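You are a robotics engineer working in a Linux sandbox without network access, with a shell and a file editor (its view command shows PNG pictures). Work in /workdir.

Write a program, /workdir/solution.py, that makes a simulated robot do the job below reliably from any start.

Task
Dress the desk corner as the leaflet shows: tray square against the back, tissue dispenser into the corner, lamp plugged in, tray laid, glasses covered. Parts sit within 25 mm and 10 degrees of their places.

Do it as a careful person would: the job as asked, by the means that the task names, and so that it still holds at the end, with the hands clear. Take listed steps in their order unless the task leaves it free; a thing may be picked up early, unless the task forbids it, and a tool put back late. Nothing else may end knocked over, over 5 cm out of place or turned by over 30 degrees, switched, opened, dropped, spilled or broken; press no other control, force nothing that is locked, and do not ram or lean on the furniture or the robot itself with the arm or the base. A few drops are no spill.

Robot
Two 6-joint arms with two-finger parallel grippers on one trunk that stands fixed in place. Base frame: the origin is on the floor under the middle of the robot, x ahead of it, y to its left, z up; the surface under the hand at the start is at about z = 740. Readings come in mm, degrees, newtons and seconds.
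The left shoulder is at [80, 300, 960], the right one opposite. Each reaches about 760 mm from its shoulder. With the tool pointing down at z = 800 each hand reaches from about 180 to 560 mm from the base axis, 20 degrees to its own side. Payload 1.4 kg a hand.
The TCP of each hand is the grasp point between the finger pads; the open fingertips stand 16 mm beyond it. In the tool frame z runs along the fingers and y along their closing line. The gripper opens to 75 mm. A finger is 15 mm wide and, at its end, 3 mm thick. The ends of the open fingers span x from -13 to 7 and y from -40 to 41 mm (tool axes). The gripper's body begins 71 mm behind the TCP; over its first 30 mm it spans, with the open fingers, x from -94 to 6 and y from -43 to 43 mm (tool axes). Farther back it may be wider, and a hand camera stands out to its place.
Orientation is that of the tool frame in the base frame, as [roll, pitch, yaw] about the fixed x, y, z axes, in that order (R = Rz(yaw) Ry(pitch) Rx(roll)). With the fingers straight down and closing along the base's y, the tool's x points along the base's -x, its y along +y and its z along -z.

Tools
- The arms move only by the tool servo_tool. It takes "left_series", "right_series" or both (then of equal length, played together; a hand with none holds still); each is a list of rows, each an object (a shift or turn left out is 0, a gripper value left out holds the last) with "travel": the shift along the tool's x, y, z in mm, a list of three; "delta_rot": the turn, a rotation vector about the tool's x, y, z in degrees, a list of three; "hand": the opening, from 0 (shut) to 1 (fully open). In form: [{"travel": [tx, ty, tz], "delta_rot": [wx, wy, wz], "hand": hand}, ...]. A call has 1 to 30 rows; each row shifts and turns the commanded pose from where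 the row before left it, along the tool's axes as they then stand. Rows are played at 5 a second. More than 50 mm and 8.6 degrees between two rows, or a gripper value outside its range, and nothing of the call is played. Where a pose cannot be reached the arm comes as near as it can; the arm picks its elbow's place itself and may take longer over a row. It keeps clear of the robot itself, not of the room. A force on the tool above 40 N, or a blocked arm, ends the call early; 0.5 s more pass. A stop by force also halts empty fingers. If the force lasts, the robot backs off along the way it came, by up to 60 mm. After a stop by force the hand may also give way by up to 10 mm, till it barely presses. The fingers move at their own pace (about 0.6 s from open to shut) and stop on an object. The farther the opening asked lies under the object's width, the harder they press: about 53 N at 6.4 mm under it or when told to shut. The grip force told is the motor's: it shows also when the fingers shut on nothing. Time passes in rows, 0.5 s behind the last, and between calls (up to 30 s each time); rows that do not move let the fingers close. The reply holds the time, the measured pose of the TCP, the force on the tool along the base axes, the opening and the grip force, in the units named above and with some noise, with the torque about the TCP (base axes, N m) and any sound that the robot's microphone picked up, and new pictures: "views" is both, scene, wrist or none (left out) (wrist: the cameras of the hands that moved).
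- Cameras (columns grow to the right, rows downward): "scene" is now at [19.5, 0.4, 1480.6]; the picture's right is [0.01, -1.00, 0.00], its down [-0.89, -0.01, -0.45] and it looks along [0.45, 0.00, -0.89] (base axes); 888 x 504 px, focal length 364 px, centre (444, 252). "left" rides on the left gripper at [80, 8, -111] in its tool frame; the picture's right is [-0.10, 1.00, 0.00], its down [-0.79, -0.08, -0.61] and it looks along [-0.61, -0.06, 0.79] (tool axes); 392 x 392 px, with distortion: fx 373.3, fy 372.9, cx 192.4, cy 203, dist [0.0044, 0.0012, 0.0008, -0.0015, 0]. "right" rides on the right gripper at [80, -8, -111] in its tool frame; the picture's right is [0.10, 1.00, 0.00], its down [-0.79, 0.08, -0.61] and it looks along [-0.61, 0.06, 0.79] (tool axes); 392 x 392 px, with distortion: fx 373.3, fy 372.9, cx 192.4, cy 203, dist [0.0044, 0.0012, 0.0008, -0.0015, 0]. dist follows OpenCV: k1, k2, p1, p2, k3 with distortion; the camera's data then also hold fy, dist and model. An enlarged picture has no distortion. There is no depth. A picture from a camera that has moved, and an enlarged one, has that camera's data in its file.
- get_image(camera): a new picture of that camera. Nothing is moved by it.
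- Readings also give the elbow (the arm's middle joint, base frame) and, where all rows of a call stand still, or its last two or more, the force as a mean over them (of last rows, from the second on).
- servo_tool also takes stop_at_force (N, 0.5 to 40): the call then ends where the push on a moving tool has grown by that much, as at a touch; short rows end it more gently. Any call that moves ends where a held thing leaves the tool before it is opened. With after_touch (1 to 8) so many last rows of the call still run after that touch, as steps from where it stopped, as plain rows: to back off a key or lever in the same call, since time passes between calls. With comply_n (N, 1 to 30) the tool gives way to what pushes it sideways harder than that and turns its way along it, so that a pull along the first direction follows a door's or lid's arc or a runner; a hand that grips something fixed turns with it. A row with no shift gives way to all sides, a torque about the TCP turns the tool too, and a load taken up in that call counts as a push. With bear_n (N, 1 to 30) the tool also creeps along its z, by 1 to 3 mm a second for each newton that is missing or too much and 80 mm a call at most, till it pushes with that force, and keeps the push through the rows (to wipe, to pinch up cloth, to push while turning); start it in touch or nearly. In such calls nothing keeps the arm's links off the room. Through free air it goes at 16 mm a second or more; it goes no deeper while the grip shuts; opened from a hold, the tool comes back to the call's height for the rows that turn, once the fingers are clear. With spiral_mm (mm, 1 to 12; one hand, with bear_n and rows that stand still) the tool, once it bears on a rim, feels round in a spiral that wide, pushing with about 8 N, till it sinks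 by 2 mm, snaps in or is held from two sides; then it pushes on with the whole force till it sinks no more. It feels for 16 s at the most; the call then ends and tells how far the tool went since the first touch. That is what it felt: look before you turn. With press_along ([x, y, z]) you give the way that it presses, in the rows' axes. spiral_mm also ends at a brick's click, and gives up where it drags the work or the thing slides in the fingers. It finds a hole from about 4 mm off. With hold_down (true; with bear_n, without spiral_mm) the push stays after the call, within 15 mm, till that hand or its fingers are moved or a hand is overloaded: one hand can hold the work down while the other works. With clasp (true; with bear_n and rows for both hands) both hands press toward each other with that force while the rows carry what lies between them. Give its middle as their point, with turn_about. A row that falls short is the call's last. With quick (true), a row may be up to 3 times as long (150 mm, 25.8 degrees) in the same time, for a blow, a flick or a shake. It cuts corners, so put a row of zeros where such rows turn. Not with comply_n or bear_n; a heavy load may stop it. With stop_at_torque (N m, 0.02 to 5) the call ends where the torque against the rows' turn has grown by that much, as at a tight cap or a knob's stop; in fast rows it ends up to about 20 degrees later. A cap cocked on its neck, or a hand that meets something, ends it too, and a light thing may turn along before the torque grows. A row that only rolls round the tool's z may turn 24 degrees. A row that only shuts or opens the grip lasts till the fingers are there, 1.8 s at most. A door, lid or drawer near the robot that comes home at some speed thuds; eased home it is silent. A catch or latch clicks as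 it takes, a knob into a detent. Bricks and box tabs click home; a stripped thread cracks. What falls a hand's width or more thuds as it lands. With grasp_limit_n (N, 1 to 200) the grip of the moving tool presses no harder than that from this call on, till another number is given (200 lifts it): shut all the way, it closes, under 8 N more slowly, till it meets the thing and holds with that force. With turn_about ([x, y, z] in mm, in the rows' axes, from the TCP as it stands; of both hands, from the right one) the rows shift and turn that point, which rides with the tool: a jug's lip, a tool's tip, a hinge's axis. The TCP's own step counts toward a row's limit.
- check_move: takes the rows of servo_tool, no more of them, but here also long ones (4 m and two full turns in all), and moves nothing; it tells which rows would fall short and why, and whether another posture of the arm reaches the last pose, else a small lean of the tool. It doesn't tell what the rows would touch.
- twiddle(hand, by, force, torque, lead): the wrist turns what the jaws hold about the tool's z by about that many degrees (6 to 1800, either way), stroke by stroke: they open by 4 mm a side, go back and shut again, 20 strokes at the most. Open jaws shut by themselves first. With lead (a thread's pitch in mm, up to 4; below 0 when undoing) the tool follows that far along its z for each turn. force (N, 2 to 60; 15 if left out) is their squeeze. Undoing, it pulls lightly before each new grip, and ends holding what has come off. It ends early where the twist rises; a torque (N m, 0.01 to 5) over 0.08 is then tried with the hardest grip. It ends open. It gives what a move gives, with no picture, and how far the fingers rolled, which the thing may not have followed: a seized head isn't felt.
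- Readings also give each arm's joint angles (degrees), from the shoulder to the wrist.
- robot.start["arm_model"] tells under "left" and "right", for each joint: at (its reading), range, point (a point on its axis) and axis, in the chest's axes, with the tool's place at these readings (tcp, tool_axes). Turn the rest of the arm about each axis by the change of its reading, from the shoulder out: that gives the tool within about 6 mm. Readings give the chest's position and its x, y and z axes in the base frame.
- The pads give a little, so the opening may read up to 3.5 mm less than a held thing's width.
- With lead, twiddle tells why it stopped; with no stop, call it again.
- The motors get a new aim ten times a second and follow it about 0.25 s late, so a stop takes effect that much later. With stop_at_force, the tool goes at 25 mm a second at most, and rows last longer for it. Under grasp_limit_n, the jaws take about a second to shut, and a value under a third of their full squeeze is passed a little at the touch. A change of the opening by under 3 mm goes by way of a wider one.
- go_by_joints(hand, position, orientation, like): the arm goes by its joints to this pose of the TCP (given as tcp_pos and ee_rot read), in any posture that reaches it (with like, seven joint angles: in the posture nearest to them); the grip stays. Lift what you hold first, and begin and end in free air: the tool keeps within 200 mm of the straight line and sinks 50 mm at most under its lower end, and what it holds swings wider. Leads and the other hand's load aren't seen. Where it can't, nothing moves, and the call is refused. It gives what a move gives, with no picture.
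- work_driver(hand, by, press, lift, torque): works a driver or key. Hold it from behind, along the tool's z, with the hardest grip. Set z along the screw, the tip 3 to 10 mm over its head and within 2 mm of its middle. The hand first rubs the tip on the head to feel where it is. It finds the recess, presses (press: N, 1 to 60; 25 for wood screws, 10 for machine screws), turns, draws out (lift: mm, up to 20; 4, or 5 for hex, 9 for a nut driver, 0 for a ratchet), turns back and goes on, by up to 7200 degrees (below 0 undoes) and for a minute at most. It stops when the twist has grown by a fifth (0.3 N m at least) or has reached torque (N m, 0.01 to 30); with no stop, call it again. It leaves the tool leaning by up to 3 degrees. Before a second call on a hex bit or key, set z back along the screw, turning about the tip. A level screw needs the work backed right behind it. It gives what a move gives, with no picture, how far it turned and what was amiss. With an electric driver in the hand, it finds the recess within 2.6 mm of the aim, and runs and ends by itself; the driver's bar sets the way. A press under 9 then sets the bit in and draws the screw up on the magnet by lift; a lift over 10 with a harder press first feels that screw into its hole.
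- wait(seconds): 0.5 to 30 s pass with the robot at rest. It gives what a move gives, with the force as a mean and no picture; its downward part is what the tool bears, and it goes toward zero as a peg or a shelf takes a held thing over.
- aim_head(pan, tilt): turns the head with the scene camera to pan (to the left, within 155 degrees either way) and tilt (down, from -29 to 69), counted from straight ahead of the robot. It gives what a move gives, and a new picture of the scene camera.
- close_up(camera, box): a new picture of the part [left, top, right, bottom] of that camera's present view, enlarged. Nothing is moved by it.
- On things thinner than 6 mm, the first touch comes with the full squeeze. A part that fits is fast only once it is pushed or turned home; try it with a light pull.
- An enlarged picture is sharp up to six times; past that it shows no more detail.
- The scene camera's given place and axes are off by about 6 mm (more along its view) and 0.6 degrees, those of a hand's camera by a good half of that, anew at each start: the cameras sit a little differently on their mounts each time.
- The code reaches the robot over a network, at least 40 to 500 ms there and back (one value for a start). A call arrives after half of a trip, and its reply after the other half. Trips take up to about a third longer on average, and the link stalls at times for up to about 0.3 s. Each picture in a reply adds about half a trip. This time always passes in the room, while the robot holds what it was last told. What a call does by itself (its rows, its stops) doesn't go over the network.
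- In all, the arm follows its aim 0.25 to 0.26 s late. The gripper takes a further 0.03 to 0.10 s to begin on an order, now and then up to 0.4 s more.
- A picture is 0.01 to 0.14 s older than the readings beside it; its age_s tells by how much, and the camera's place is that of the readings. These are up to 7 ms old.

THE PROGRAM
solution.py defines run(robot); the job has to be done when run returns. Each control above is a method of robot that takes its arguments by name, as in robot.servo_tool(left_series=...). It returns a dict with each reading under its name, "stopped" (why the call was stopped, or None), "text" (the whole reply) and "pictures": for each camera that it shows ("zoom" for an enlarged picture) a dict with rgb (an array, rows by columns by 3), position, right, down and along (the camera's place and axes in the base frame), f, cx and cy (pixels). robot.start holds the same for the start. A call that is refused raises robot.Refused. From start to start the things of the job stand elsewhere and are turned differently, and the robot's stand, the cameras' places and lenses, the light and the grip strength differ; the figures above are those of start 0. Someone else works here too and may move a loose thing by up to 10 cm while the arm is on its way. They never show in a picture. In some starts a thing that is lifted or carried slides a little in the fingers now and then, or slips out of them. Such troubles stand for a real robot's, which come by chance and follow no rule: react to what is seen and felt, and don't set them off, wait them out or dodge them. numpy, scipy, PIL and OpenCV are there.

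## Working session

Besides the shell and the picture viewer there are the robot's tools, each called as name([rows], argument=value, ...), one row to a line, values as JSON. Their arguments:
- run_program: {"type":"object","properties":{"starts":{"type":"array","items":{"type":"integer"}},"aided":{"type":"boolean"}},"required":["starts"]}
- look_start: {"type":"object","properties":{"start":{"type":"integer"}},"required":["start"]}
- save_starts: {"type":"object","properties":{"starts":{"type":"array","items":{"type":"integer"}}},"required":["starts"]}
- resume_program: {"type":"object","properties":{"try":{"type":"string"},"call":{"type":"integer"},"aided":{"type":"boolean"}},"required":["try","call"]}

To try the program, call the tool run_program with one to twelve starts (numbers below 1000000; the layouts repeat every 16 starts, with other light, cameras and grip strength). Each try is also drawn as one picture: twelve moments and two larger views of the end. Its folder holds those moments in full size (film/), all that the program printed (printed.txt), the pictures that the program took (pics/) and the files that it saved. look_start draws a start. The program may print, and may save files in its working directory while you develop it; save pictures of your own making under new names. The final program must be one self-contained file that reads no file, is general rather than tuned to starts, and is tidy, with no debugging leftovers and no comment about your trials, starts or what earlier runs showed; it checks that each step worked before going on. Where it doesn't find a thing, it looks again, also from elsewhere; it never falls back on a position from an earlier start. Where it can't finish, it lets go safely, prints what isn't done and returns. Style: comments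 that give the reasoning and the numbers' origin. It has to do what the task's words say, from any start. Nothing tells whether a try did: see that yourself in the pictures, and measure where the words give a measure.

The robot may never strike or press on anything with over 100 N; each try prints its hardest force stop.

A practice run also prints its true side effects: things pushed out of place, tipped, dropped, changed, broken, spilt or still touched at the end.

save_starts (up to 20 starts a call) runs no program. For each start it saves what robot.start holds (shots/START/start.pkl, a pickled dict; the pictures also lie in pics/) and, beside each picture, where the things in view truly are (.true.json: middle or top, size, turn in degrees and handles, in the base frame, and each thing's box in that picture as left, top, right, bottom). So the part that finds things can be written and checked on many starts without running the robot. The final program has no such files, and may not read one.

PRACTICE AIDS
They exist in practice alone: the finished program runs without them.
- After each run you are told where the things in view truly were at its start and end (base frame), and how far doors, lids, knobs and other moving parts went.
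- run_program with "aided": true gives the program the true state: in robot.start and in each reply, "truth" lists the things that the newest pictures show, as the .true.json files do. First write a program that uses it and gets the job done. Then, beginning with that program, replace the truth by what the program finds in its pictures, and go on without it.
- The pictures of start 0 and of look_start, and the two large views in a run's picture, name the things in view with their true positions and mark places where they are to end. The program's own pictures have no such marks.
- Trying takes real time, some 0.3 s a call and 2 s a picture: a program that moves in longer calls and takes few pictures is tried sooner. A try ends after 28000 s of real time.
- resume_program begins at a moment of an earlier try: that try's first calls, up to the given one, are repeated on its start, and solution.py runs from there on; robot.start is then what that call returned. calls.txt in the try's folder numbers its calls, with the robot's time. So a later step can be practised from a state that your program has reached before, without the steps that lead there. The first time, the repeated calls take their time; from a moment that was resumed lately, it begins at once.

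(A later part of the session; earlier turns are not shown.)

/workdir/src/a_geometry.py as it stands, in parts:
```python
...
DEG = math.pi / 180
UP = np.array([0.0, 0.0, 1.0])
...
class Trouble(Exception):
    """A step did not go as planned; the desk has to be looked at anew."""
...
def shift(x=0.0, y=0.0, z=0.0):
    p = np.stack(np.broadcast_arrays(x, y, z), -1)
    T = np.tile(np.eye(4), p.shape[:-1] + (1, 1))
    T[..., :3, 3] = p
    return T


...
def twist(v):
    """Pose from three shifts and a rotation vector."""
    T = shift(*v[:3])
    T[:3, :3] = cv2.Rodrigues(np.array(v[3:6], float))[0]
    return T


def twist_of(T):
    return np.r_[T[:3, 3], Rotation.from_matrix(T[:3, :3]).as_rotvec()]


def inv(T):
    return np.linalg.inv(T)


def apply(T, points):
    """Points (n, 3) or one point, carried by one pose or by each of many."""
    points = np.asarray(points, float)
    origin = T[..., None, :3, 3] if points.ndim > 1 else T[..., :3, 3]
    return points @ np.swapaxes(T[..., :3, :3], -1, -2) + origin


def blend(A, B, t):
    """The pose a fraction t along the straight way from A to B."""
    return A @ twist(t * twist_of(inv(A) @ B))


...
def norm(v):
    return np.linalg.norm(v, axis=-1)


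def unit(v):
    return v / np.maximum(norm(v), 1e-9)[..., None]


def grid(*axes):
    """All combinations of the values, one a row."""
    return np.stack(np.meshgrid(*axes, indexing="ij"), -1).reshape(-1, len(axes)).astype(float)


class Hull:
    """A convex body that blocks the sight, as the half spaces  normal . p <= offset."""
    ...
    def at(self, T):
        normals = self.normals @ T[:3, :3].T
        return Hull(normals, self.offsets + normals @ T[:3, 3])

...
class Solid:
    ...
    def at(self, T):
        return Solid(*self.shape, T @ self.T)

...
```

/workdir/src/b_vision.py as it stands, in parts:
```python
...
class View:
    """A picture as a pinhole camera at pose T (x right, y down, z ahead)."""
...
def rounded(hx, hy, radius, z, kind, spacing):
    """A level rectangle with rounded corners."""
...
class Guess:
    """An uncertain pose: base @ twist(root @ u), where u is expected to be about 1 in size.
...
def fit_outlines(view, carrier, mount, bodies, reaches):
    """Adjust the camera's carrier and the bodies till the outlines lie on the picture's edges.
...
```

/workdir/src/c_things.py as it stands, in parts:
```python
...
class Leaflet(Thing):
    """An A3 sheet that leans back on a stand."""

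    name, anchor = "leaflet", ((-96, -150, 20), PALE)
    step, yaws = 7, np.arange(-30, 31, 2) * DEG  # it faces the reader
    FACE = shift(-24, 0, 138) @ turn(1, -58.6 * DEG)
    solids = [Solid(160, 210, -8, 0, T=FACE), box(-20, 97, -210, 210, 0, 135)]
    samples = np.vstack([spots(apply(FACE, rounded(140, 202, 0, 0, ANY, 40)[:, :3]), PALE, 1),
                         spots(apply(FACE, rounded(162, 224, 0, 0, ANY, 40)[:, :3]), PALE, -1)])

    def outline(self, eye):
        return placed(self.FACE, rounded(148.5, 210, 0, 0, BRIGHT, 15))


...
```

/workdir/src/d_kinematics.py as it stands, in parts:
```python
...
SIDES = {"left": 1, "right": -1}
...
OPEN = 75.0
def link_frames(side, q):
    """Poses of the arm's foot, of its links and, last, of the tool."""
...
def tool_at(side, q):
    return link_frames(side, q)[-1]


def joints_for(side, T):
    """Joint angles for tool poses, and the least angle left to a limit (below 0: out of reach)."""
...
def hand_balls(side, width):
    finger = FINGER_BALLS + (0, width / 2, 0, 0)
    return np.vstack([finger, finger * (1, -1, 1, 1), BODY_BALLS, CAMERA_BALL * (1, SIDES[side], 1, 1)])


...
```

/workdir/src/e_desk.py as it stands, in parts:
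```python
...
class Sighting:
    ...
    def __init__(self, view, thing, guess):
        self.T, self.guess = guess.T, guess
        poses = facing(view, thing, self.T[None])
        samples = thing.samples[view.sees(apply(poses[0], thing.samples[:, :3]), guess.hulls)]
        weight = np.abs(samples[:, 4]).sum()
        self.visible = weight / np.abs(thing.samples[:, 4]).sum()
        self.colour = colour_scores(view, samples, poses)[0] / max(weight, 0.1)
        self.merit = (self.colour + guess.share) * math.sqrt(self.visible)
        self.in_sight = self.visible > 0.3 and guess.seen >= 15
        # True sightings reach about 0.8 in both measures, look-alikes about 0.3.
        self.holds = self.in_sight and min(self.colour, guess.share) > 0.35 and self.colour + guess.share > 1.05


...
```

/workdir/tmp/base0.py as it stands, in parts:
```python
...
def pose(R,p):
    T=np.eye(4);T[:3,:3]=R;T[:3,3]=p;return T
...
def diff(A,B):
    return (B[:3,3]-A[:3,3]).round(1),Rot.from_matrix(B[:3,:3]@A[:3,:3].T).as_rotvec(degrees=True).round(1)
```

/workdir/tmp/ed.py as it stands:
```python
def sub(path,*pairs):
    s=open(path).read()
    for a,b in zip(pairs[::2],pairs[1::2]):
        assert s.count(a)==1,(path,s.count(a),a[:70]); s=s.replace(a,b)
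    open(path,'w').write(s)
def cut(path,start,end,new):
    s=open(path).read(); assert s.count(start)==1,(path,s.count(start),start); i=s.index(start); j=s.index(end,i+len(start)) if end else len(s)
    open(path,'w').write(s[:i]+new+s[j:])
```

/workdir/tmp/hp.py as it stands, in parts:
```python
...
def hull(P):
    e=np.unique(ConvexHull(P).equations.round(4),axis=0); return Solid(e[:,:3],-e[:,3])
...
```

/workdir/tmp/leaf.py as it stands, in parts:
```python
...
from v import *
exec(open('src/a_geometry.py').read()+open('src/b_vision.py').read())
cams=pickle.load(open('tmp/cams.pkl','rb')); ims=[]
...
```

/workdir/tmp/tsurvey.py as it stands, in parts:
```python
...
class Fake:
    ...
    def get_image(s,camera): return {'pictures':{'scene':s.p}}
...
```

```bash
cd /workdir && python3 - <<'E'
import sys;sys.path.insert(0,'tmp')
from ed import *
sub('src/c_things.py','rounded(162, 224, 0, 0, ANY, 40)[:, :3]), PALE, -1)','rounded(162, 224, 0, 0, ANY, 40)[:, :3]), PALE, -0.3)')
sub('src/e_desk.py','''        # True sightings reach about 0.8 in both measures, look-alikes about 0.3.
        self.holds = self.in_sight and min(self.colour, guess.share) > 0.35 and self.colour + guess.share > 1.05''',
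'''        # True sightings reach 0.7 or more in both measures; look-alikes fail in at least one.
        self.holds = self.in_sight and min(self.colour, guess.share) > 0.45 and self.colour + guess.share > 1.25''')
sub('src/a_geometry.py','''    T = shift(*v[:3])
    T[:3, :3] = cv2.Rodrigues(np.array(v[3:6], float))[0]
''','''    v = np.array(v, float)
    T = shift(*v.T[:3])
    T[..., :3, :3] = Rotation.from_rotvec(v[..., 3:]).as_matrix()
''','''    return np.r_[T[:3, 3], Rotation.from_matrix(T[:3, :3]).as_rotvec()]''','''    return np.concatenate([T[..., :3, 3], Rotation.from_matrix(T[..., :3, :3]).as_rotvec()], -1)''',
'''def blend(A, B, t):
    """The pose a fraction t along the straight way from A to B."""
    return A @ twist(t * twist_of(inv(A) @ B))''','''def between(A, B, count):
    """Poses along the straight way from A to B."""
    return A @ twist(np.linspace(0, 1, count)[:, None] * twist_of(inv(A) @ B))''')
E
cat >> src/d_kinematics.py <<'E'


def gravity_torques(frames):
    """Torque (N m) of the links' weight about the four middle joints; masses are estimates."""
    origins = [frame[..., :3, 3] for frame in frames]
    masses = [(1.2, (origins[1] + origins[2]) / 2), (1.0, (origins[2] + origins[3]) / 2), (0.85, origins[4]),
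              (0.7, origins[4] + 70 * frames[5][..., :3, 2])]
    return [sum(np.cross(point - origins[k], -9.81e-3 * mass * UP) * frames[k][..., :3, axis]
                for mass, point in masses[k - 1:]).sum(-1) for k, axis in ((1, 1), (2, 1), (3, 1), (4, 0))]


# The true hand is not where the motors say.  The gap is modelled as small shifts (axes 0 to 2) and
# turns (3 to 5) in the link frames: (frame, axis, typical size).  Sizes and SAG (degrees for each
# N m on the middle joints) come from comparing readings with hand camera poses.  The last six
# terms stand for what the others miss; they hold only near the posture in which they were seen.
ERROR_TERMS = [(0, 0, 8.5), (0, 1, 3.5), (0, 2, 2), (0, 3, 0.3 * DEG), (0, 4, 1 * DEG), (0, 5, 0.45 * DEG),
               (1, 2, 0.4), (1, 3, 0.2 * DEG), (1, 4, 0.4 * DEG), (2, 2, 0.6), (2, 4, 0.3 * DEG), (2, 5, 0.4 * DEG),
               (3, 4, 1.8 * DEG), (4, 0, 1.2), (4, 3, 1.3 * DEG), (5, 5, 2.4 * DEG),
               *[(6, axis, 0.9) for axis in range(3)], *[(6, axis, 0.25 * DEG) for axis in range(3, 6)]]
SAG = np.array([0.053, 0.144, 0.32, 0.3]) * DEG


def error_rates(side, q):
    """The tool's twist for one typical size of each error term, and the twist from the sag."""
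    frames = link_frames(side, q)
    back = inv(frames[6])
    seen_from_tool = [back @ frame for frame in frames]

    def rate(frame, axis):
        way, origin = seen_from_tool[frame][..., :3, axis % 3], seen_from_tool[frame][..., :3, 3]
        return np.concatenate([way, 0 * way] if axis < 3 else [np.cross(origin, way), way], -1)

    sag = sum(rate(frame, axis) * (give * torque)[..., None] for (frame, axis), give, torque in
              zip(((1, 4), (2, 4), (3, 4), (4, 3)), SAG, gravity_torques(frames)))
    return np.stack([0.2 * sag] + [size * rate(frame, axis) for frame, axis, size in ERROR_TERMS], -1), sag
E
git init -q . 2>/dev/null; mv src/e_desk.py src/f_desk.py; sed -i 's/\[a-e\]_/[a-f]_/' tmp/tsurvey.py
cat > src/e_arm.py <<'E'


# ---------------------------------------------------------------------------
# Moving an arm, and knowing where its hand truly is
# ---------------------------------------------------------------------------
PARKED = np.array([120, -10, 95, 80, 0, 0]) * DEG  # beside the trunk, out of the scene camera's sight
BRISK, STEADY, GENTLE = 32.0, 16.0, 5.0  # mean mm a row; the fastest rows are half as long again


def finger_outline(width):
    """The fingers' edges as the hand camera sees them, in the tool frame."""
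    def part(a, b, side, inward, count, start, end):
        a, b = [(np.array(p) + (0, width / 2, 0)) * (1, side, 1) for p in (a, b)]
        return line(a + (b - a) * start, a + (b - a) * end, inward, DARK, count)

    tip, tip_back, knee, heel = (6.7, 0, 14.3), (6.35, 2.6, 14.6), (6.55, 7.35, -12.6), (6.7, 24, -52.5)
    parts = []
    for side in (-1, 1):
        parts += [part(tip_back, knee, side, (0, -side, 0), 12, 0.1, 0.9),
                  part(knee, heel, side, (0, -side, 0), 16, 0.1, 0.6)]
        if width > 20:
            parts.append(part((-11.2, -0.4, 7.2), (-51.6, 2.5, -36.7), side, (0, side, 0), 12, 0.2, 0.9))
    return np.vstack(parts)


def finger_screens(width):
    """Hulls, in the tool frame, of what the hand hides from its own camera."""
    hulls = [Hull.around(grid((-90, 7), (-70, 70), (-66, -100)))]
    end = [(9, -1.5, 18), (9, 5, 18), (-13, -1.5, 12), (9, 10, -12), (-35, -1.5, -12), (9, -1.5, -12)]
    root = [(9, -1.5, -10), (9, 9, -10), (-34, -1.5, -10), (9, 28, -52), (9, 28, -70), (-85, 0, -70), (9, 0, -70)]
    return hulls + [Hull.around((np.array(points) + (0, width / 2, 0)) * (1, side, 1))
                    for points in (end, root) for side in (-1, 1)]


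class Arm:
    def __init__(self, robot, side):
        self.robot, self.side = robot, side
        self.parked = PARKED * (SIDES[side], 1, 1, 1, 1, 1)
        self.errors, self.covariance = np.zeros(len(ERROR_TERMS) + 1), np.eye(len(ERROR_TERMS) + 1)
        self.q, self.held, self.hold = None, None, None  # hold: the held thing's pose in the tool frame
        self.read(robot.start)
        self.aim = self.reading  # the commanded pose, from which the next rows count
        self.mount = inv(self.reading) @ View(robot.start["pictures"][side]).T

    # -- where the hand is --------------------------------------------------
    def read(self, reply):
        self.reading = shift(*reply[self.side + "_tcp_pos"])
        self.reading[:3, :3] = Rotation.from_euler("xyz", reply[self.side + "_ee_rot"], degrees=True).as_matrix()
        self.width = reply[self.side + "_grip_width"]
        before, self.q = self.q, joints_for(self.side, self.reading)[0]
        if before is not None:  # the local error terms fade over some 60 degrees of joint travel
            keep = np.r_[np.ones(len(self.errors) - 6), np.full(6, math.exp(-norm(self.q - before) / (60 * DEG)))]
            self.errors = self.errors * keep
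            self.covariance = self.covariance * np.outer(keep, keep) + np.diag(1 - keep ** 2)
        if self.held:
            self.held.T = self.T @ self.hold

    def error(self, q):
        rates, sag = error_rates(self.side, q)
        return twist(rates @ self.errors + sag)

    @property
    def T(self):
        """The tool's true pose."""
        return self.reading @ self.error(self.q)

    def postures(self, T, rounds=1):
        """Joint readings that truly bring the tool to T, and the angle left to the limits."""
        q, slack = joints_for(self.side, T)
        for _ in range(rounds):
            q, slack = joints_for(self.side, T @ inv(self.error(q)))
        return q, slack

    def guess(self):
        rates = error_rates(self.side, self.q)[0]
        return Guess(self.T, np.linalg.cholesky(rates @ self.covariance @ rates.T))

    def learn(self, guess):
        """Kalman update of the error terms from a fitted guess of the present pose."""
        gain = self.covariance @ error_rates(self.side, self.q)[0].T @ inv(guess.root).T
        self.errors = self.errors + gain @ guess.u
        self.covariance = self.covariance - gain @ (np.eye(6) - guess.covariance) @ gain.T
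        if self.held:
            self.held.T = self.T @ self.hold

    def view(self):
        reply = self.robot.get_image(camera=self.side)
        self.read(reply)
        view = View(reply["pictures"][self.side])
        view.T = self.T @ self.mount
        view.screens = [hull.at(inv(self.mount)) for hull in finger_screens(self.width)]
        return view

    def calibrate_mount(self):
        """Find the camera's place on the hand from the fingers' outlines at three openings."""
        mount = Guess(self.mount, [2.4, 1.6, 4.6] + [0.2 * DEG] * 3)
        for width in (OPEN, 35, 0):
            self.grip(width)
            view = self.view()
            view.screens = []
            gap = self.width if width else -2.1  # shut pads are pressed in
            fingers = Guess(np.eye(4), np.zeros(6), lambda _: finger_outline(gap))
            fit_outlines(view, mount, np.eye(4), [fingers], (18, 12, 8, 5, 3, 2.5) if width == OPEN else (6, 4, 2.5))
            print("DEV mount", self.side, twist_of(inv(self.mount) @ mount.T)[:3].round(1), round(fingers.share, 2))
            if fingers.share > 0.5:
                mount = Guess(mount.T, mount.root @ np.linalg.cholesky(mount.covariance))
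            mount.u = np.zeros(6)
        self.mount = mount.T
        self.grip(OPEN)

    def hulls(self):
        """What the arm hides from the scene camera."""
        frames, hand = link_frames(self.side, self.q), hand_balls(self.side, self.width)
        around = np.vstack([np.eye(3), -np.eye(3), unit(grid(*[(-1, 1)] * 3))])
        parts = [apply(self.T, (hand[:, None, :3] + (hand[:, None, 3:] + 6) * around).reshape(-1, 3))]
        parts += [np.vstack([frames[k][:3, 3] + 60 * around, frames[k + 1][:3, 3] + 60 * around]) for k in (1, 2, 3, 4)]
        return [Hull.around(points) for points in parts]

    # -- moving -------------------------------------------------------------
    def send(self, poses, width=None, **options):
        """Play one row for each commanded pose; returns the last reply."""
        steps = twist_of(inv(np.concatenate([self.aim[None], poses[:-1]])) @ poses)
        rows = [{"travel": step[:3].tolist(), "delta_rot": (step[3:] / DEG).tolist()} for step in steps]
        if width is not None:
            rows[0]["hand"] = float(np.clip(width / OPEN, 0, 1))
        for first in range(0, len(rows), 30):
            reply = self.robot.servo_tool(**{self.side + "_series": rows[first:first + 30]}, **options)
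            self.read(reply)
            # A row that falls short also ends the call, but only the text says so.
            if reply["stopped"] or "out of reach" in reply["text"]:
                self.aim = self.reading
                if options.get("stop_at_force") and "as much as was asked" in reply["text"]:
                    return reply
                raise Trouble(f"the {self.side} arm stopped: {reply['stopped'] or reply['text'].splitlines()[-2:]}")
        self.aim = poses[-1]
        return reply

    def grip(self, width, force=200):
        self.send(np.array([self.aim] * (1 if force == 200 else 4)), width, grasp_limit_n=force)

    def lag(self):
        """How far each joint stays behind its command through friction (measured in small steps)."""
        shoulder = abs(gravity_torques(link_frames(self.side, self.q))[0])
        return np.array([0.17, 0.17 + 0.03 * shoulder, 0.17, 0.13, 0.2, 0.15]) * DEG

    def follow(self, pieces, pace, width=None, **options):
        """Move along pieces of closely spaced postures, easing in and out of each."""
        rows = []
        for q in pieces:
            poses = tool_at(self.side, q)
            steps = twist_of(inv(poses[:-1]) @ poses[1:])
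            # A row may shift 50 mm and turn 8.6 degrees, so a degree counts as 7 mm.
            way = np.r_[0, np.cumsum(np.maximum(norm(steps[:, :3]), 7 * norm(steps[:, 3:]) / DEG) + 1e-6)]
            t = np.linspace(0, 1, math.ceil(way[-1] / pace) + 2)[1:]
            t = t - 0.3 * np.sin(2 * math.pi * t) / (2 * math.pi) * (1 if pace == BRISK else 2)
            rows += list(np.stack([np.interp(t * way[-1], way, angles) for angles in q.T], 1))
        lag, last, commands = self.lag(), self.q, []
        lead = np.clip(joints_for(self.side, self.aim)[0] - self.q, -lag, lag)
        for q in rows:  # each joint is led by its lag in the way that it goes
            lead, last = np.clip(lead + 4 * (q - last), -lag, lag), q
            commands.append(q + lead)
        return self.send(tool_at(self.side, np.array(commands + commands[-1:])), width, **options)

    def line(self, T):
        """Postures along the straight way from here to the true pose T."""
        q, slack = self.postures(between(self.T, T, 12), 2)
        if slack[1:].min() < -6 * DEG or np.abs(np.diff(q, axis=0)).max() > 30 * DEG:
            raise Trouble(f"the {self.side} arm can't go straight there")
        return q

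    def reach(self, T, pace=STEADY, width=None, **options):
        return self.follow([self.line(T)], pace, width, **options)

    def settle(self, T, tolerance=1.0, tries=3):
        """Nudge the joints till the tool is within tolerance of the true pose T."""
        for _ in range(tries):
            if norm(self.T[:3, 3] - T[:3, 3]) < tolerance:
                break
            wanted, command = self.postures(T, 2)[0], joints_for(self.side, self.aim)[0]
            way = np.sign(wanted - self.q)
            led = wanted + way * np.clip(way * (command - self.q), self.lag() * 0.8, 1.5 * DEG)
            command = np.where(np.abs(wanted - self.q) > 0.04 * DEG, led, command)
            self.send(tool_at(self.side, np.array([command] * 2)))

    def reset_aim(self, q):
        """Command a posture in absolute terms, which rids the rows' origin of any drift."""
        T = tool_at(self.side, q)
        angles = Rotation.from_matrix(T[:3, :3]).as_euler("xyz", degrees=True)
        self.read(self.robot.go_by_joints(hand=self.side, position=T[:3, 3].tolist(), orientation=angles.tolist()))
        self.aim = T
E
python3 - <<'E'
import pickle
L=pickle.load(open('/workdir/data/log0.pkl','rb'))
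print([list(r)[:8] for t,r in L if t in('tile',)][0]); print({k:type(v).__name__ for k,v in L[0][1]['pictures']['left'].items()})
F,M0,MX=pickle.load(open('/workdir/tmp/fing.pkl','rb')); print(F.round(2))
E
rm -rf .git
```

```text
['stopped', 'text', '2.37 times; it has an f, cx and cy of its own', 'truth', 'pictures']
{'position': 'ndarray', 'right': 'ndarray', 'down': 'ndarray', 'along': 'ndarray', 'f': 'float', 'cx': 'float', 'cy': 'float', 'fy': 'float', 'dist': 'ndarray', 'model': 'str', 'age_s': 'float', 'rgb': 'ndarray'}
[[-11.22  -0.37   7.18]
 [-51.56   2.47 -36.67]
 [ -0.29   0.     0.14]
 [  8.5    0.    10.83]
 [  6.35   2.6   14.64]
 [  6.55   7.35 -12.58]
 [  6.72  23.97 -52.52]
 [ -0.29   0.     0.14]]
```

```bash
cd /workdir && wc -l src/*.py && cat src/a_geometry.py
```

```text
  175 src/a_geometry.py
  281 src/b_vision.py
  185 src/c_things.py
  113 src/d_kinematics.py
  190 src/e_arm.py
  168 src/f_desk.py
 1112 total
"""Dress the desk corner: tray, tissue dispenser, lamp, bottles, remote, tumblers, covers.

The scene camera finds every thing by its colours and fits its outline.  The hand cameras
measure how far each hand truly is from where it is read, and how a thing lies in the fingers.
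Grasps and paths are planned against a model of the desk, and each step is checked by a new look.

Lengths are mm, angles radians, poses 4x4 matrices in the base frame.
"""
import math

import cv2
import numpy as np
from scipy.spatial import ConvexHull
from scipy.spatial.transform import Rotation

# ---------------------------------------------------------------------------
# Geometry
# ---------------------------------------------------------------------------
DEG = math.pi / 180
UP = np.array([0.0, 0.0, 1.0])
FAR = 40.0  # gaps wider than this count alike


class Trouble(Exception):
    """A step did not go as planned; the desk has to be looked at anew."""


def turn(axis, angle):
    """Turn about axis 0, 1 or 2; an array of angles gives an array of poses."""
    c, s = np.cos(angle), np.sin(angle)
    i, j = (axis + 1) % 3, (axis + 2) % 3
    T = np.tile(np.eye(4), np.shape(angle) + (1, 1))
    T[..., i, i], T[..., i, j], T[..., j, i], T[..., j, j] = c, -s, s, c
    return T


def shift(x=0.0, y=0.0, z=0.0):
    p = np.stack(np.broadcast_arrays(x, y, z), -1)
    T = np.tile(np.eye(4), p.shape[:-1] + (1, 1))
    T[..., :3, 3] = p
    return T


def standing(x, y, z, yaw):
    return shift(x, y, z) @ turn(2, yaw)


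def twist(v):
    """Pose from three shifts and a rotation vector."""
    v = np.array(v, float)
    T = shift(*v.T[:3])
    T[..., :3, :3] = Rotation.from_rotvec(v[..., 3:]).as_matrix()
    return T


def twist_of(T):
    return np.concatenate([T[..., :3, 3], Rotation.from_matrix(T[..., :3, :3]).as_rotvec()], -1)


def inv(T):
    return np.linalg.inv(T)


def apply(T, points):
    """Points (n, 3) or one point, carried by one pose or by each of many."""
    points = np.asarray(points, float)
    origin = T[..., None, :3, 3] if points.ndim > 1 else T[..., :3, 3]
    return points @ np.swapaxes(T[..., :3, :3], -1, -2) + origin


def between(A, B, count):
    """Poses along the straight way from A to B."""
    return A @ twist(np.linspace(0, 1, count)[:, None] * twist_of(inv(A) @ B))


def yaw_of(T):
    return np.arctan2(T[..., 1, 0], T[..., 0, 0])


def tilt_of(T):
    return math.acos(np.clip(T[2, 2], -1, 1))


def wrap(angle, period=2 * math.pi):
    return (angle + period / 2) % period - period / 2


def norm(v):
    return np.linalg.norm(v, axis=-1)


def unit(v):
    return v / np.maximum(norm(v), 1e-9)[..., None]


def grid(*axes):
    """All combinations of the values, one a row."""
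    return np.stack(np.meshgrid(*axes, indexing="ij"), -1).reshape(-1, len(axes)).astype(float)


class Hull:
    """A convex body that blocks the sight, as the half spaces  normal . p <= offset."""

    def __init__(self, normals, offsets):
        self.normals, self.offsets = normals, offsets

    @staticmethod
    def around(points):
        planes = np.unique(ConvexHull(points).equations.round(5), axis=0)
        return Hull(planes[:, :3], -planes[:, 3])

    def at(self, T):
        normals = self.normals @ T[:3, :3].T
        return Hull(normals, self.offsets + normals @ T[:3, 3])

    def hides(self, eye, points, grow=0.0):
        """Whether the sight lines from the eye to the points pass through the body."""
        room = (self.offsets + grow - self.normals @ eye)[:, None]
        rate = self.normals @ (points - eye).T
        t = room / np.where(np.abs(rate) < 1e-9, 1e-9, rate)
        return np.where(rate < 0, t, 0).max(0) < np.where(rate >= 0, t, 1).min(0, initial=1)


class Solid:
    """A prism over a rectangle with rounded corners; a full radius makes it a cylinder."""

    def __init__(self, hx, hy, z0, z1, radius=0.0, T=np.eye(4)):
        self.shape, self.T, self.back = (hx, hy, z0, z1, radius), T, inv(T)
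        corners = apply(T, grid((-hx, hx), (-hy, hy), (z0, z1)))
        self.low, self.high = corners.min(0), corners.max(0)
        a = np.arange(12) * 30 * DEG if radius > 5 else np.arange(4) * 90 * DEG
        c, s = np.cos(a), np.sin(a)
        sides = np.abs(c) * (hx - radius) + np.abs(s) * (hy - radius) + radius
        self.hull = Hull(np.vstack([np.c_[c, s, 0 * a], UP, -UP]), np.r_[sides, z1, -z0]).at(T)

    def at(self, T):
        return Solid(*self.shape, T @ self.T)

    def distance(self, points):
        """Distance of points from the surface; negative inside."""
        def beyond(a, b):
            return np.hypot(np.maximum(a, 0), np.maximum(b, 0)) + np.minimum(np.maximum(a, b), 0)

        hx, hy, z0, z1, radius = self.shape
        x, y, z = np.moveaxis(apply(self.back, points), -1, 0)
        aside = beyond(np.abs(x) - hx + radius, np.abs(y) - hy + radius) - radius
        return beyond(aside, np.maximum(z0 - z, z - z1))

    def skin(self, spacing):
        """Points round the sides, as balls without a radius."""
        hx, hy, z0, z1, radius = self.shape
        rim = rounded(hx, hy, radius, 0, ANY, spacing)[:, :3]
        points = np.vstack([rim + z * UP for z in np.linspace(z0, z1, int((z1 - z0) / 40) + 2)])
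        return np.c_[apply(self.T, points), np.zeros(len(points))]


def box(x0, x1, y0, y1, z0, z1, radius=0.0):
    return Solid((x1 - x0) / 2, (y1 - y0) / 2, z0, z1, radius, shift((x0 + x1) / 2, (y0 + y1) / 2))


def cylinder(radius, z0, z1):
    return Solid(radius, radius, z0, z1, radius)


def gaps(solids, centres, radii):
    """For each set of balls (centres: set, ball, xyz) the least gap to any of the solids."""
    flat = centres.reshape(-1, 3)
    reach = FAR + np.max(radii)
    best = np.full(len(flat), reach)
    low, high = flat.min(0, initial=np.inf) - reach, flat.max(0, initial=-np.inf) + reach
    for solid in solids:
        if (solid.low < high).all() and (solid.high > low).all():
            near = np.flatnonzero(((flat > solid.low - reach) & (flat < solid.high + reach)).all(1))
            best[near] = np.minimum(best[near], solid.distance(flat[near]))
    return np.minimum((best.reshape(centres.shape[:2]) - radii).min(1), FAR)
```

```bash
cd /workdir && cat src/b_vision.py
```

```text
# ---------------------------------------------------------------------------
# Pictures
# ---------------------------------------------------------------------------
# Colours are log ratios to the desk's wood, which takes out the light and the colour cast: ranges
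# of brightness, warmth (red over blue) and greenness, set about midway between the materials.
BLACK, PALE, YELLOW, BLUE, GLASS, RED, WOOD = range(7)
COLOUR_RANGES = np.array([[(-9, -0.42), (-0.45, -0.12), (-0.2, 0.2)],
                          [(0.22, 9), (-0.40, -0.02), (-0.1, 0.1)],
                          [(0.0, 9), (0.05, 0.45), (0.02, 0.3)],
                          [(-9, 9), (-9, -0.60), (-0.3, 0.3)],
                          [(-0.35, 0.35), (-0.40, -0.12), (-0.04, 0.12)],
                          [(-9, 9), (0.25, 9), (-9, -0.12)],
                          [(-0.6, 0.3), (-0.10, 0.10), (-0.06, 0.06)]], np.float32)
COLOUR_SOFTNESS = np.array([0.1, 0.04, 0.025], np.float32)

# What is expected across an edge, going from outside to inside: weights on
# (brightness, warmth) whose sum has to rise there.  ANY takes every step.
ANY, BRIGHT, DARK, COOL, WARM = range(5)
STEP_OF = np.array([[0, 0], [1, 0], [-1, 0], [0, -1], [0, 1]], np.float32)


class View:
    """A picture as a pinhole camera at pose T (x right, y down, z ahead)."""

    def __init__(self, picture):
        rgb = np.ascontiguousarray(picture["rgb"])
        # The given centre counts from the picture's edge, not from the first pixel's middle.
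        self.f, self.centre = picture["f"], np.array([picture["cx"], picture["cy"]]) - 0.5
        if "dist" in picture:
            K = np.array([[self.f, 0, self.centre[0]], [0, self.f, self.centre[1]], [0, 0, 1]])
            lens = K.copy()
            lens[1, 1] = picture.get("fy", self.f)
            maps = cv2.initUndistortRectifyMap(lens, np.asarray(picture["dist"], float), None, K,
                                               rgb.shape[1::-1], cv2.CV_32FC1)
            rgb = cv2.remap(rgb, *maps, cv2.INTER_LINEAR, borderMode=cv2.BORDER_REPLICATE)
        self.rgb, self.size = rgb, np.array(rgb.shape[1::-1])
        self.T = shift(*picture["position"])
        axes = np.array([picture[k] for k in ("right", "down", "along")]).T
        self.T[:3, :3] = Rotation.from_matrix(axes).as_matrix()
        self.screens = []  # hulls in the camera's own frame, such as the fingers
        # The offset of 25 grey levels keeps the grain of dark parts from counting as colour.
        smooth = cv2.GaussianBlur(rgb.astype(np.float32), (0, 0), 0.8) + 25
        mix = np.array([[1 / 3, 1 / 3, 1 / 3], [1, 0, -1], [-0.5, 1, -0.5]], np.float32)
        self.shade = cv2.GaussianBlur(cv2.transform(np.log(smooth), mix), (0, 0), 0.7)
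        grey = cv2.transform(smooth, mix[:1])
        # Edges are sought in the root of the brightness, where the grain is about even.
        self.relief = np.dstack([2 * np.sqrt(grey / np.median(grey[::4, ::4])), 2 * self.shade[..., 1]])
        self.wood, self.colour_maps = None, {}

    @property
    def eye(self):
        return self.T[:3, 3]

    def local(self, points):
        return (np.asarray(points, float) - self.eye) @ self.T[:3, :3]

    def project(self, points):
        p = self.local(points)
        return self.centre + self.f * p[..., :2] / np.maximum(p[..., 2:], 1.0)

    def sees(self, points, hulls=()):
        """Which points are in the picture and not behind a hull."""
        (u, v), (width, height) = self.project(points).T, self.size
        seen = (u > 2) & (u < width - 3) & (v > 2) & (v < height - 3) & (self.local(points)[:, 2] > 30)
        for hull in list(hulls) + [screen.at(self.T) for screen in self.screens]:
            seen[seen] = ~hull.hides(self.eye, points[seen])
        return seen

    def colour(self, colour):
        """For each pixel, from -1 to 1, whether it has that colour."""
        if colour not in self.colour_maps:
            inside = [np.minimum(shade - low, high - shade) / soft for shade, (low, high), soft in
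                      zip(cv2.split(self.shade), COLOUR_RANGES[colour] + self.wood[:, None], COLOUR_SOFTNESS)]
            self.colour_maps[colour] = np.clip(np.minimum.reduce(inside), -1, 1)
        return self.colour_maps[colour]


def sample(image, pixels, border=cv2.BORDER_REPLICATE):
    flat = np.asarray(pixels, np.float32).reshape(-1, 2)
    rows = np.resize(flat, (len(flat) // 4096 + 1, min(len(flat) + 1, 4096), 2))  # remap limits each side
    values = cv2.remap(image, rows, None, cv2.INTER_LINEAR, borderMode=border)
    return values.reshape((-1,) + image.shape[2:])[:len(flat)].reshape(pixels.shape[:-1] + image.shape[2:])


def spots(points, colour, weight):
    """Colour samples (place, colour, weight); a negative weight stands for 'not this colour'."""
    points = np.atleast_2d(points)[:, :3]
    return np.c_[points, np.full(len(points), colour), np.full(len(points), weight / len(points))]


def colour_scores(view, samples, poses):
    """For each pose, the weighted sum of how well the samples' colours match."""
    rows = (inv(view.T) @ poses)[:, :3].transpose(1, 0, 2).astype(np.float32, order="C")
    score = np.zeros(len(poses))
    for colour in np.unique(samples[:, 3]).astype(int):
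        group = samples[samples[:, 3] == colour].astype(np.float32)
        x, y, z = rows @ np.c_[group[:, :3], np.ones(len(group), np.float32)].T
        scale = view.f / np.maximum(z, 1)
        pixels = np.stack([x * scale + float(view.centre[0]), y * scale + float(view.centre[1])], -1)
        score += sample(view.colour(colour), pixels, cv2.BORDER_CONSTANT) @ group[:, 4]
    return score


# ---------------------------------------------------------------------------
# Outlines, and fitting them to a picture
# ---------------------------------------------------------------------------
def edges(points, along, inward, kind):
    """Edge samples, one row each: place, direction, the way to the inside, expected step."""
    return np.hstack([points, np.broadcast_to(along, points.shape), np.broadcast_to(inward, points.shape),
                      np.full((len(points), 1), kind)])


def placed(T, E):
    R = T[:3, :3].T
    return np.hstack([apply(T, E[:, :3]), E[:, 3:6] @ R, E[:, 6:9] @ R, E[:, 9:]])


def line(a, b, inward, kind, count):
    a, b = np.asarray(a, float), np.asarray(b, float)
    t = (np.arange(count)[:, None] + 0.5) / count
    return edges(a + t * (b - a), unit(b - a), inward, kind)


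def ring(r, z, kind, count=32, start=0.0, span=2 * math.pi, ry=None):
    a = start + (np.arange(count) + 0.5) * span / count
    c, s, zero, ry = np.cos(a), np.sin(a), np.zeros(count), r if ry is None else ry
    return edges(np.c_[r * c, ry * s, zero + z], unit(np.c_[-r * s, ry * c, zero]), -np.c_[c, s, zero], kind)


def rounded(hx, hy, radius, z, kind, spacing):
    """A level rectangle with rounded corners."""
    parts = []
    for k in range(4):
        a, b = (hx, hy) if k % 2 == 0 else (hy, hx)
        side = line((a, radius - b, z), (a, b - radius, z), (-1, 0, 0), kind, math.ceil(2 * (b - radius) / spacing))
        bend = ring(radius, z, kind, int(1.6 * radius / spacing) + 1, 0, math.pi / 2)[:None if radius else 0]
        parts.append(placed(turn(2, k * math.pi / 2), np.vstack([side, placed(shift(a - radius, b - radius), bend)])))
    return np.vstack(parts)


def flanks(r0, z0, r1, z1, eye, kind, count):
    """The two outline edges of an upright cone as the eye sees them."""
    slope = (r1 - r0) / (z1 - z0)
    half = math.acos(np.clip((r0 + slope * (eye[2] - z0)) / max(norm(eye[:2]), 1), -1, 1))
    parts = []
    for a in (math.atan2(eye[1], eye[0]) + half, math.atan2(eye[1], eye[0]) - half):
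        c, s = math.cos(a), math.sin(a)
        parts.append(line((r0 * c, r0 * s, z0), (r1 * c, r1 * s, z1), (-c, -s, 0), kind, count))
    return np.vstack(parts)


def arc(r, z, eye, kind, near=True, count=12, span=140 * DEG):
    """The part of a level circle on the eye's side, or on the far side."""
    return ring(r, z, kind, count, math.atan2(eye[1], eye[0]) - span / 2 + (0 if near else math.pi), span)


def block(low, high, radius, eye, kind, spacing):
    """The outline of a box with rounded edges as the eye sees it."""
    low, high = np.asarray(low, float), np.asarray(high, float)
    parts = [np.zeros((0, 10))]
    for axis, si, sj in grid(range(3), (-1, 1), (-1, 1)).astype(int):
        i, j = (axis + 1) % 3, (axis + 2) % 3
        core, out = np.zeros(3), np.zeros(3)
        core[i] = high[i] - radius if si > 0 else low[i] + radius
        core[j] = high[j] - radius if sj > 0 else low[j] + radius
        di, dj = si * (eye[i] - core[i]) - radius, sj * (eye[j] - core[j]) - radius
        if (di > 0) != (dj > 0):  # one of the two faces is turned to the eye, the other away
            out[i], out[j] = si * abs(dj), sj * abs(di)
            a, b = core + radius * unit(out), core + radius * unit(out)
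            a[axis], b[axis] = low[axis] + radius + 1, high[axis] - radius - 1
            parts.append(line(a, b, -unit(out), kind, int((high[axis] - low[axis]) / spacing) + 2))
    return np.vstack(parts)


def in_picture(view, E):
    """Pixels of edge samples, and their normals there, pointing inward."""
    pixels = view.project(E[:, :3])
    along = unit(view.project(E[:, :3] + E[:, 3:6]) - pixels)
    normal = np.c_[-along[:, 1], along[:, 0]]
    side = ((view.project(E[:, :3] + E[:, 6:9]) - pixels) * normal).sum(1)
    return pixels, normal * np.where(side < 0, -1, 1)[:, None]


def strength(steps, kinds):
    """How strongly steps in (brightness, warmth) speak for edges of these kinds."""
    size = norm(steps)
    return np.where(kinds == ANY, size, np.clip(2 * (steps * STEP_OF[kinds]).sum(-1), 0, size))


def seek_edges(view, pixels, normal, kinds, reach):
    """Offset along each normal of the best step within reach (pixels), and its clarity from 0 to 1."""
    t = np.arange(-math.ceil(reach) - 2, math.ceil(reach) + 3)
    along = np.c_[normal[:, 1], -normal[:, 0]]
    across = pixels[:, None] + t[:, None] * normal[:, None]
    profile = np.mean([sample(view.relief, across + k * along[:, None]) for k in (-3, -1.5, 0, 1.5, 3)], axis=0)
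    power = strength(profile[:, 2:] - profile[:, :-2], kinds[:, None])
    before, here, after, t = power[:, :-2], power[:, 1:-1], power[:, 2:], t[2:-2]
    # Among clear steps the nearest should win rather than the hardest, hence the root.
    merit = np.where((here >= before) & (here > after), np.sqrt(here), 0) * np.exp(-0.7 * (t / reach) ** 2)
    n, k = np.arange(len(pixels)), merit.argmax(1)
    before, here, after = before[n, k], here[n, k], after[n, k]
    offset = t[k] + np.clip(0.5 * (before - after) / np.minimum(before - 2 * here + after, -1e-6), -0.5, 0.5)
    return offset, np.where(merit[n, k] > 0, np.clip((here - 0.02) / 0.06, 0, 1), 0)  # grain alone gives 0.02


class Guess:
    """An uncertain pose: base @ twist(root @ u), where u is expected to be about 1 in size.

    For a body, outline(eye) gives its edges and hulls are what may hide them.  A fit leaves u,
    its covariance, the number of edge samples in sight and the share of them that agreed.
    """

    def __init__(self, base, root, outline=None, hulls=()):
        self.base, self.root = base, np.diag(root) if np.ndim(root) == 1 else root
        self.outline, self.hulls = outline, hulls
        self.u, self.covariance, self.seen, self.share = np.zeros(6), np.eye(6), 0, 0.0

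    @property
    def T(self):
        return self.base @ twist(self.root @ self.u)

    def edges_in(self, view):
        T = self.T
        E = placed(T, self.outline(apply(inv(T), view.eye)))
        return E[view.sees(E[:, :3], self.hulls)]

    def rates(self, points, gradients):
        """How a measure with these gradients at these points changes with u."""
        T = self.T
        along = gradients @ T[:3, :3]
        return np.c_[along, np.cross(apply(inv(T), points), along)] @ self.root


def fit_outlines(view, carrier, mount, bodies, reaches):
    """Adjust the camera's carrier and the bodies till the outlines lie on the picture's edges.

    reaches are the search ranges of the rounds, in pixels.  Returns the samples that agreed.
    """
    guesses = [carrier] + bodies
    for reach in reaches:
        view.T = carrier.T @ mount
        parts = [body.edges_in(view) for body in bodies]
        owner = np.repeat(np.arange(len(bodies)), [len(part) for part in parts])
        E = np.vstack(parts)
        pixels, normal = in_picture(view, E)
        miss, clarity = seek_edges(view, pixels, normal, E[:, 9].astype(int), reach)
        p = view.local(E[:, :3])
        gradients = (np.c_[normal, -(normal * p[:, :2]).sum(1) / p[:, 2]] * view.f / p[:, 2:]) @ view.T[:3, :3].T
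        J = np.hstack([-carrier.rates(E[:, :3], gradients)]
                      + [body.rates(E[:, :3], gradients) * (owner == k)[:, None] for k, body in enumerate(bodies)])
        u = np.concatenate([guess.u for guess in guesses])
        step = np.zeros(len(u))
        for scale in np.maximum(reach * np.array([1, 0.6, 0.4, 0.3]), 0.8):  # ever stricter with stray edges
            weight = clarity / (1 + ((miss - J @ step) / scale) ** 2) ** 2 / max(1.0, reach / 3) ** 2
            covariance = inv(J.T @ (J * weight[:, None]) + np.eye(len(u)))
            step = covariance @ (J.T @ (weight * miss) - u)
        agreed = clarity * (np.abs(miss - J @ step) < 1.5)
        for k, guess in enumerate(guesses):
            own, mine = slice(6 * k, 6 * k + 6), agreed[owner == k - 1] if k else agreed
            guess.u, guess.covariance = u[own] + step[own], covariance[own, own]
            guess.seen, guess.share = len(mine), mine.sum() / max(len(mine), 1)
    view.T = carrier.T @ mount
    return agreed.sum()


def rough_aims(view, E, span, count):
    """The best few turns of the camera, within span about each axis, that bring edges near E."""
    start, found = view.T, []
    offsets = grid(*[np.arange(-view.f * span, view.f * span, 3.0)] * 2)
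    for roll in np.arange(-span, span + 1e-6, 1.5 * DEG):
        view.T = start @ turn(2, roll)
        pixels, normal = in_picture(view, E)
        trial = pixels + offsets[:, None]
        steps = sample(view.relief, trial + 2.5 * normal) - sample(view.relief, trial - 2.5 * normal)
        score = np.minimum(strength(steps, E[:, 9].astype(int)), 0.3).mean(1)
        du, dv = offsets[score.argmax()] / view.f
        found.append((score.max(), view.T @ twist([0, 0, 0, dv, -du, 0])))
    view.T = start
    return [T for _, T in sorted(found, key=lambda item: -item[0])[:count]]
```

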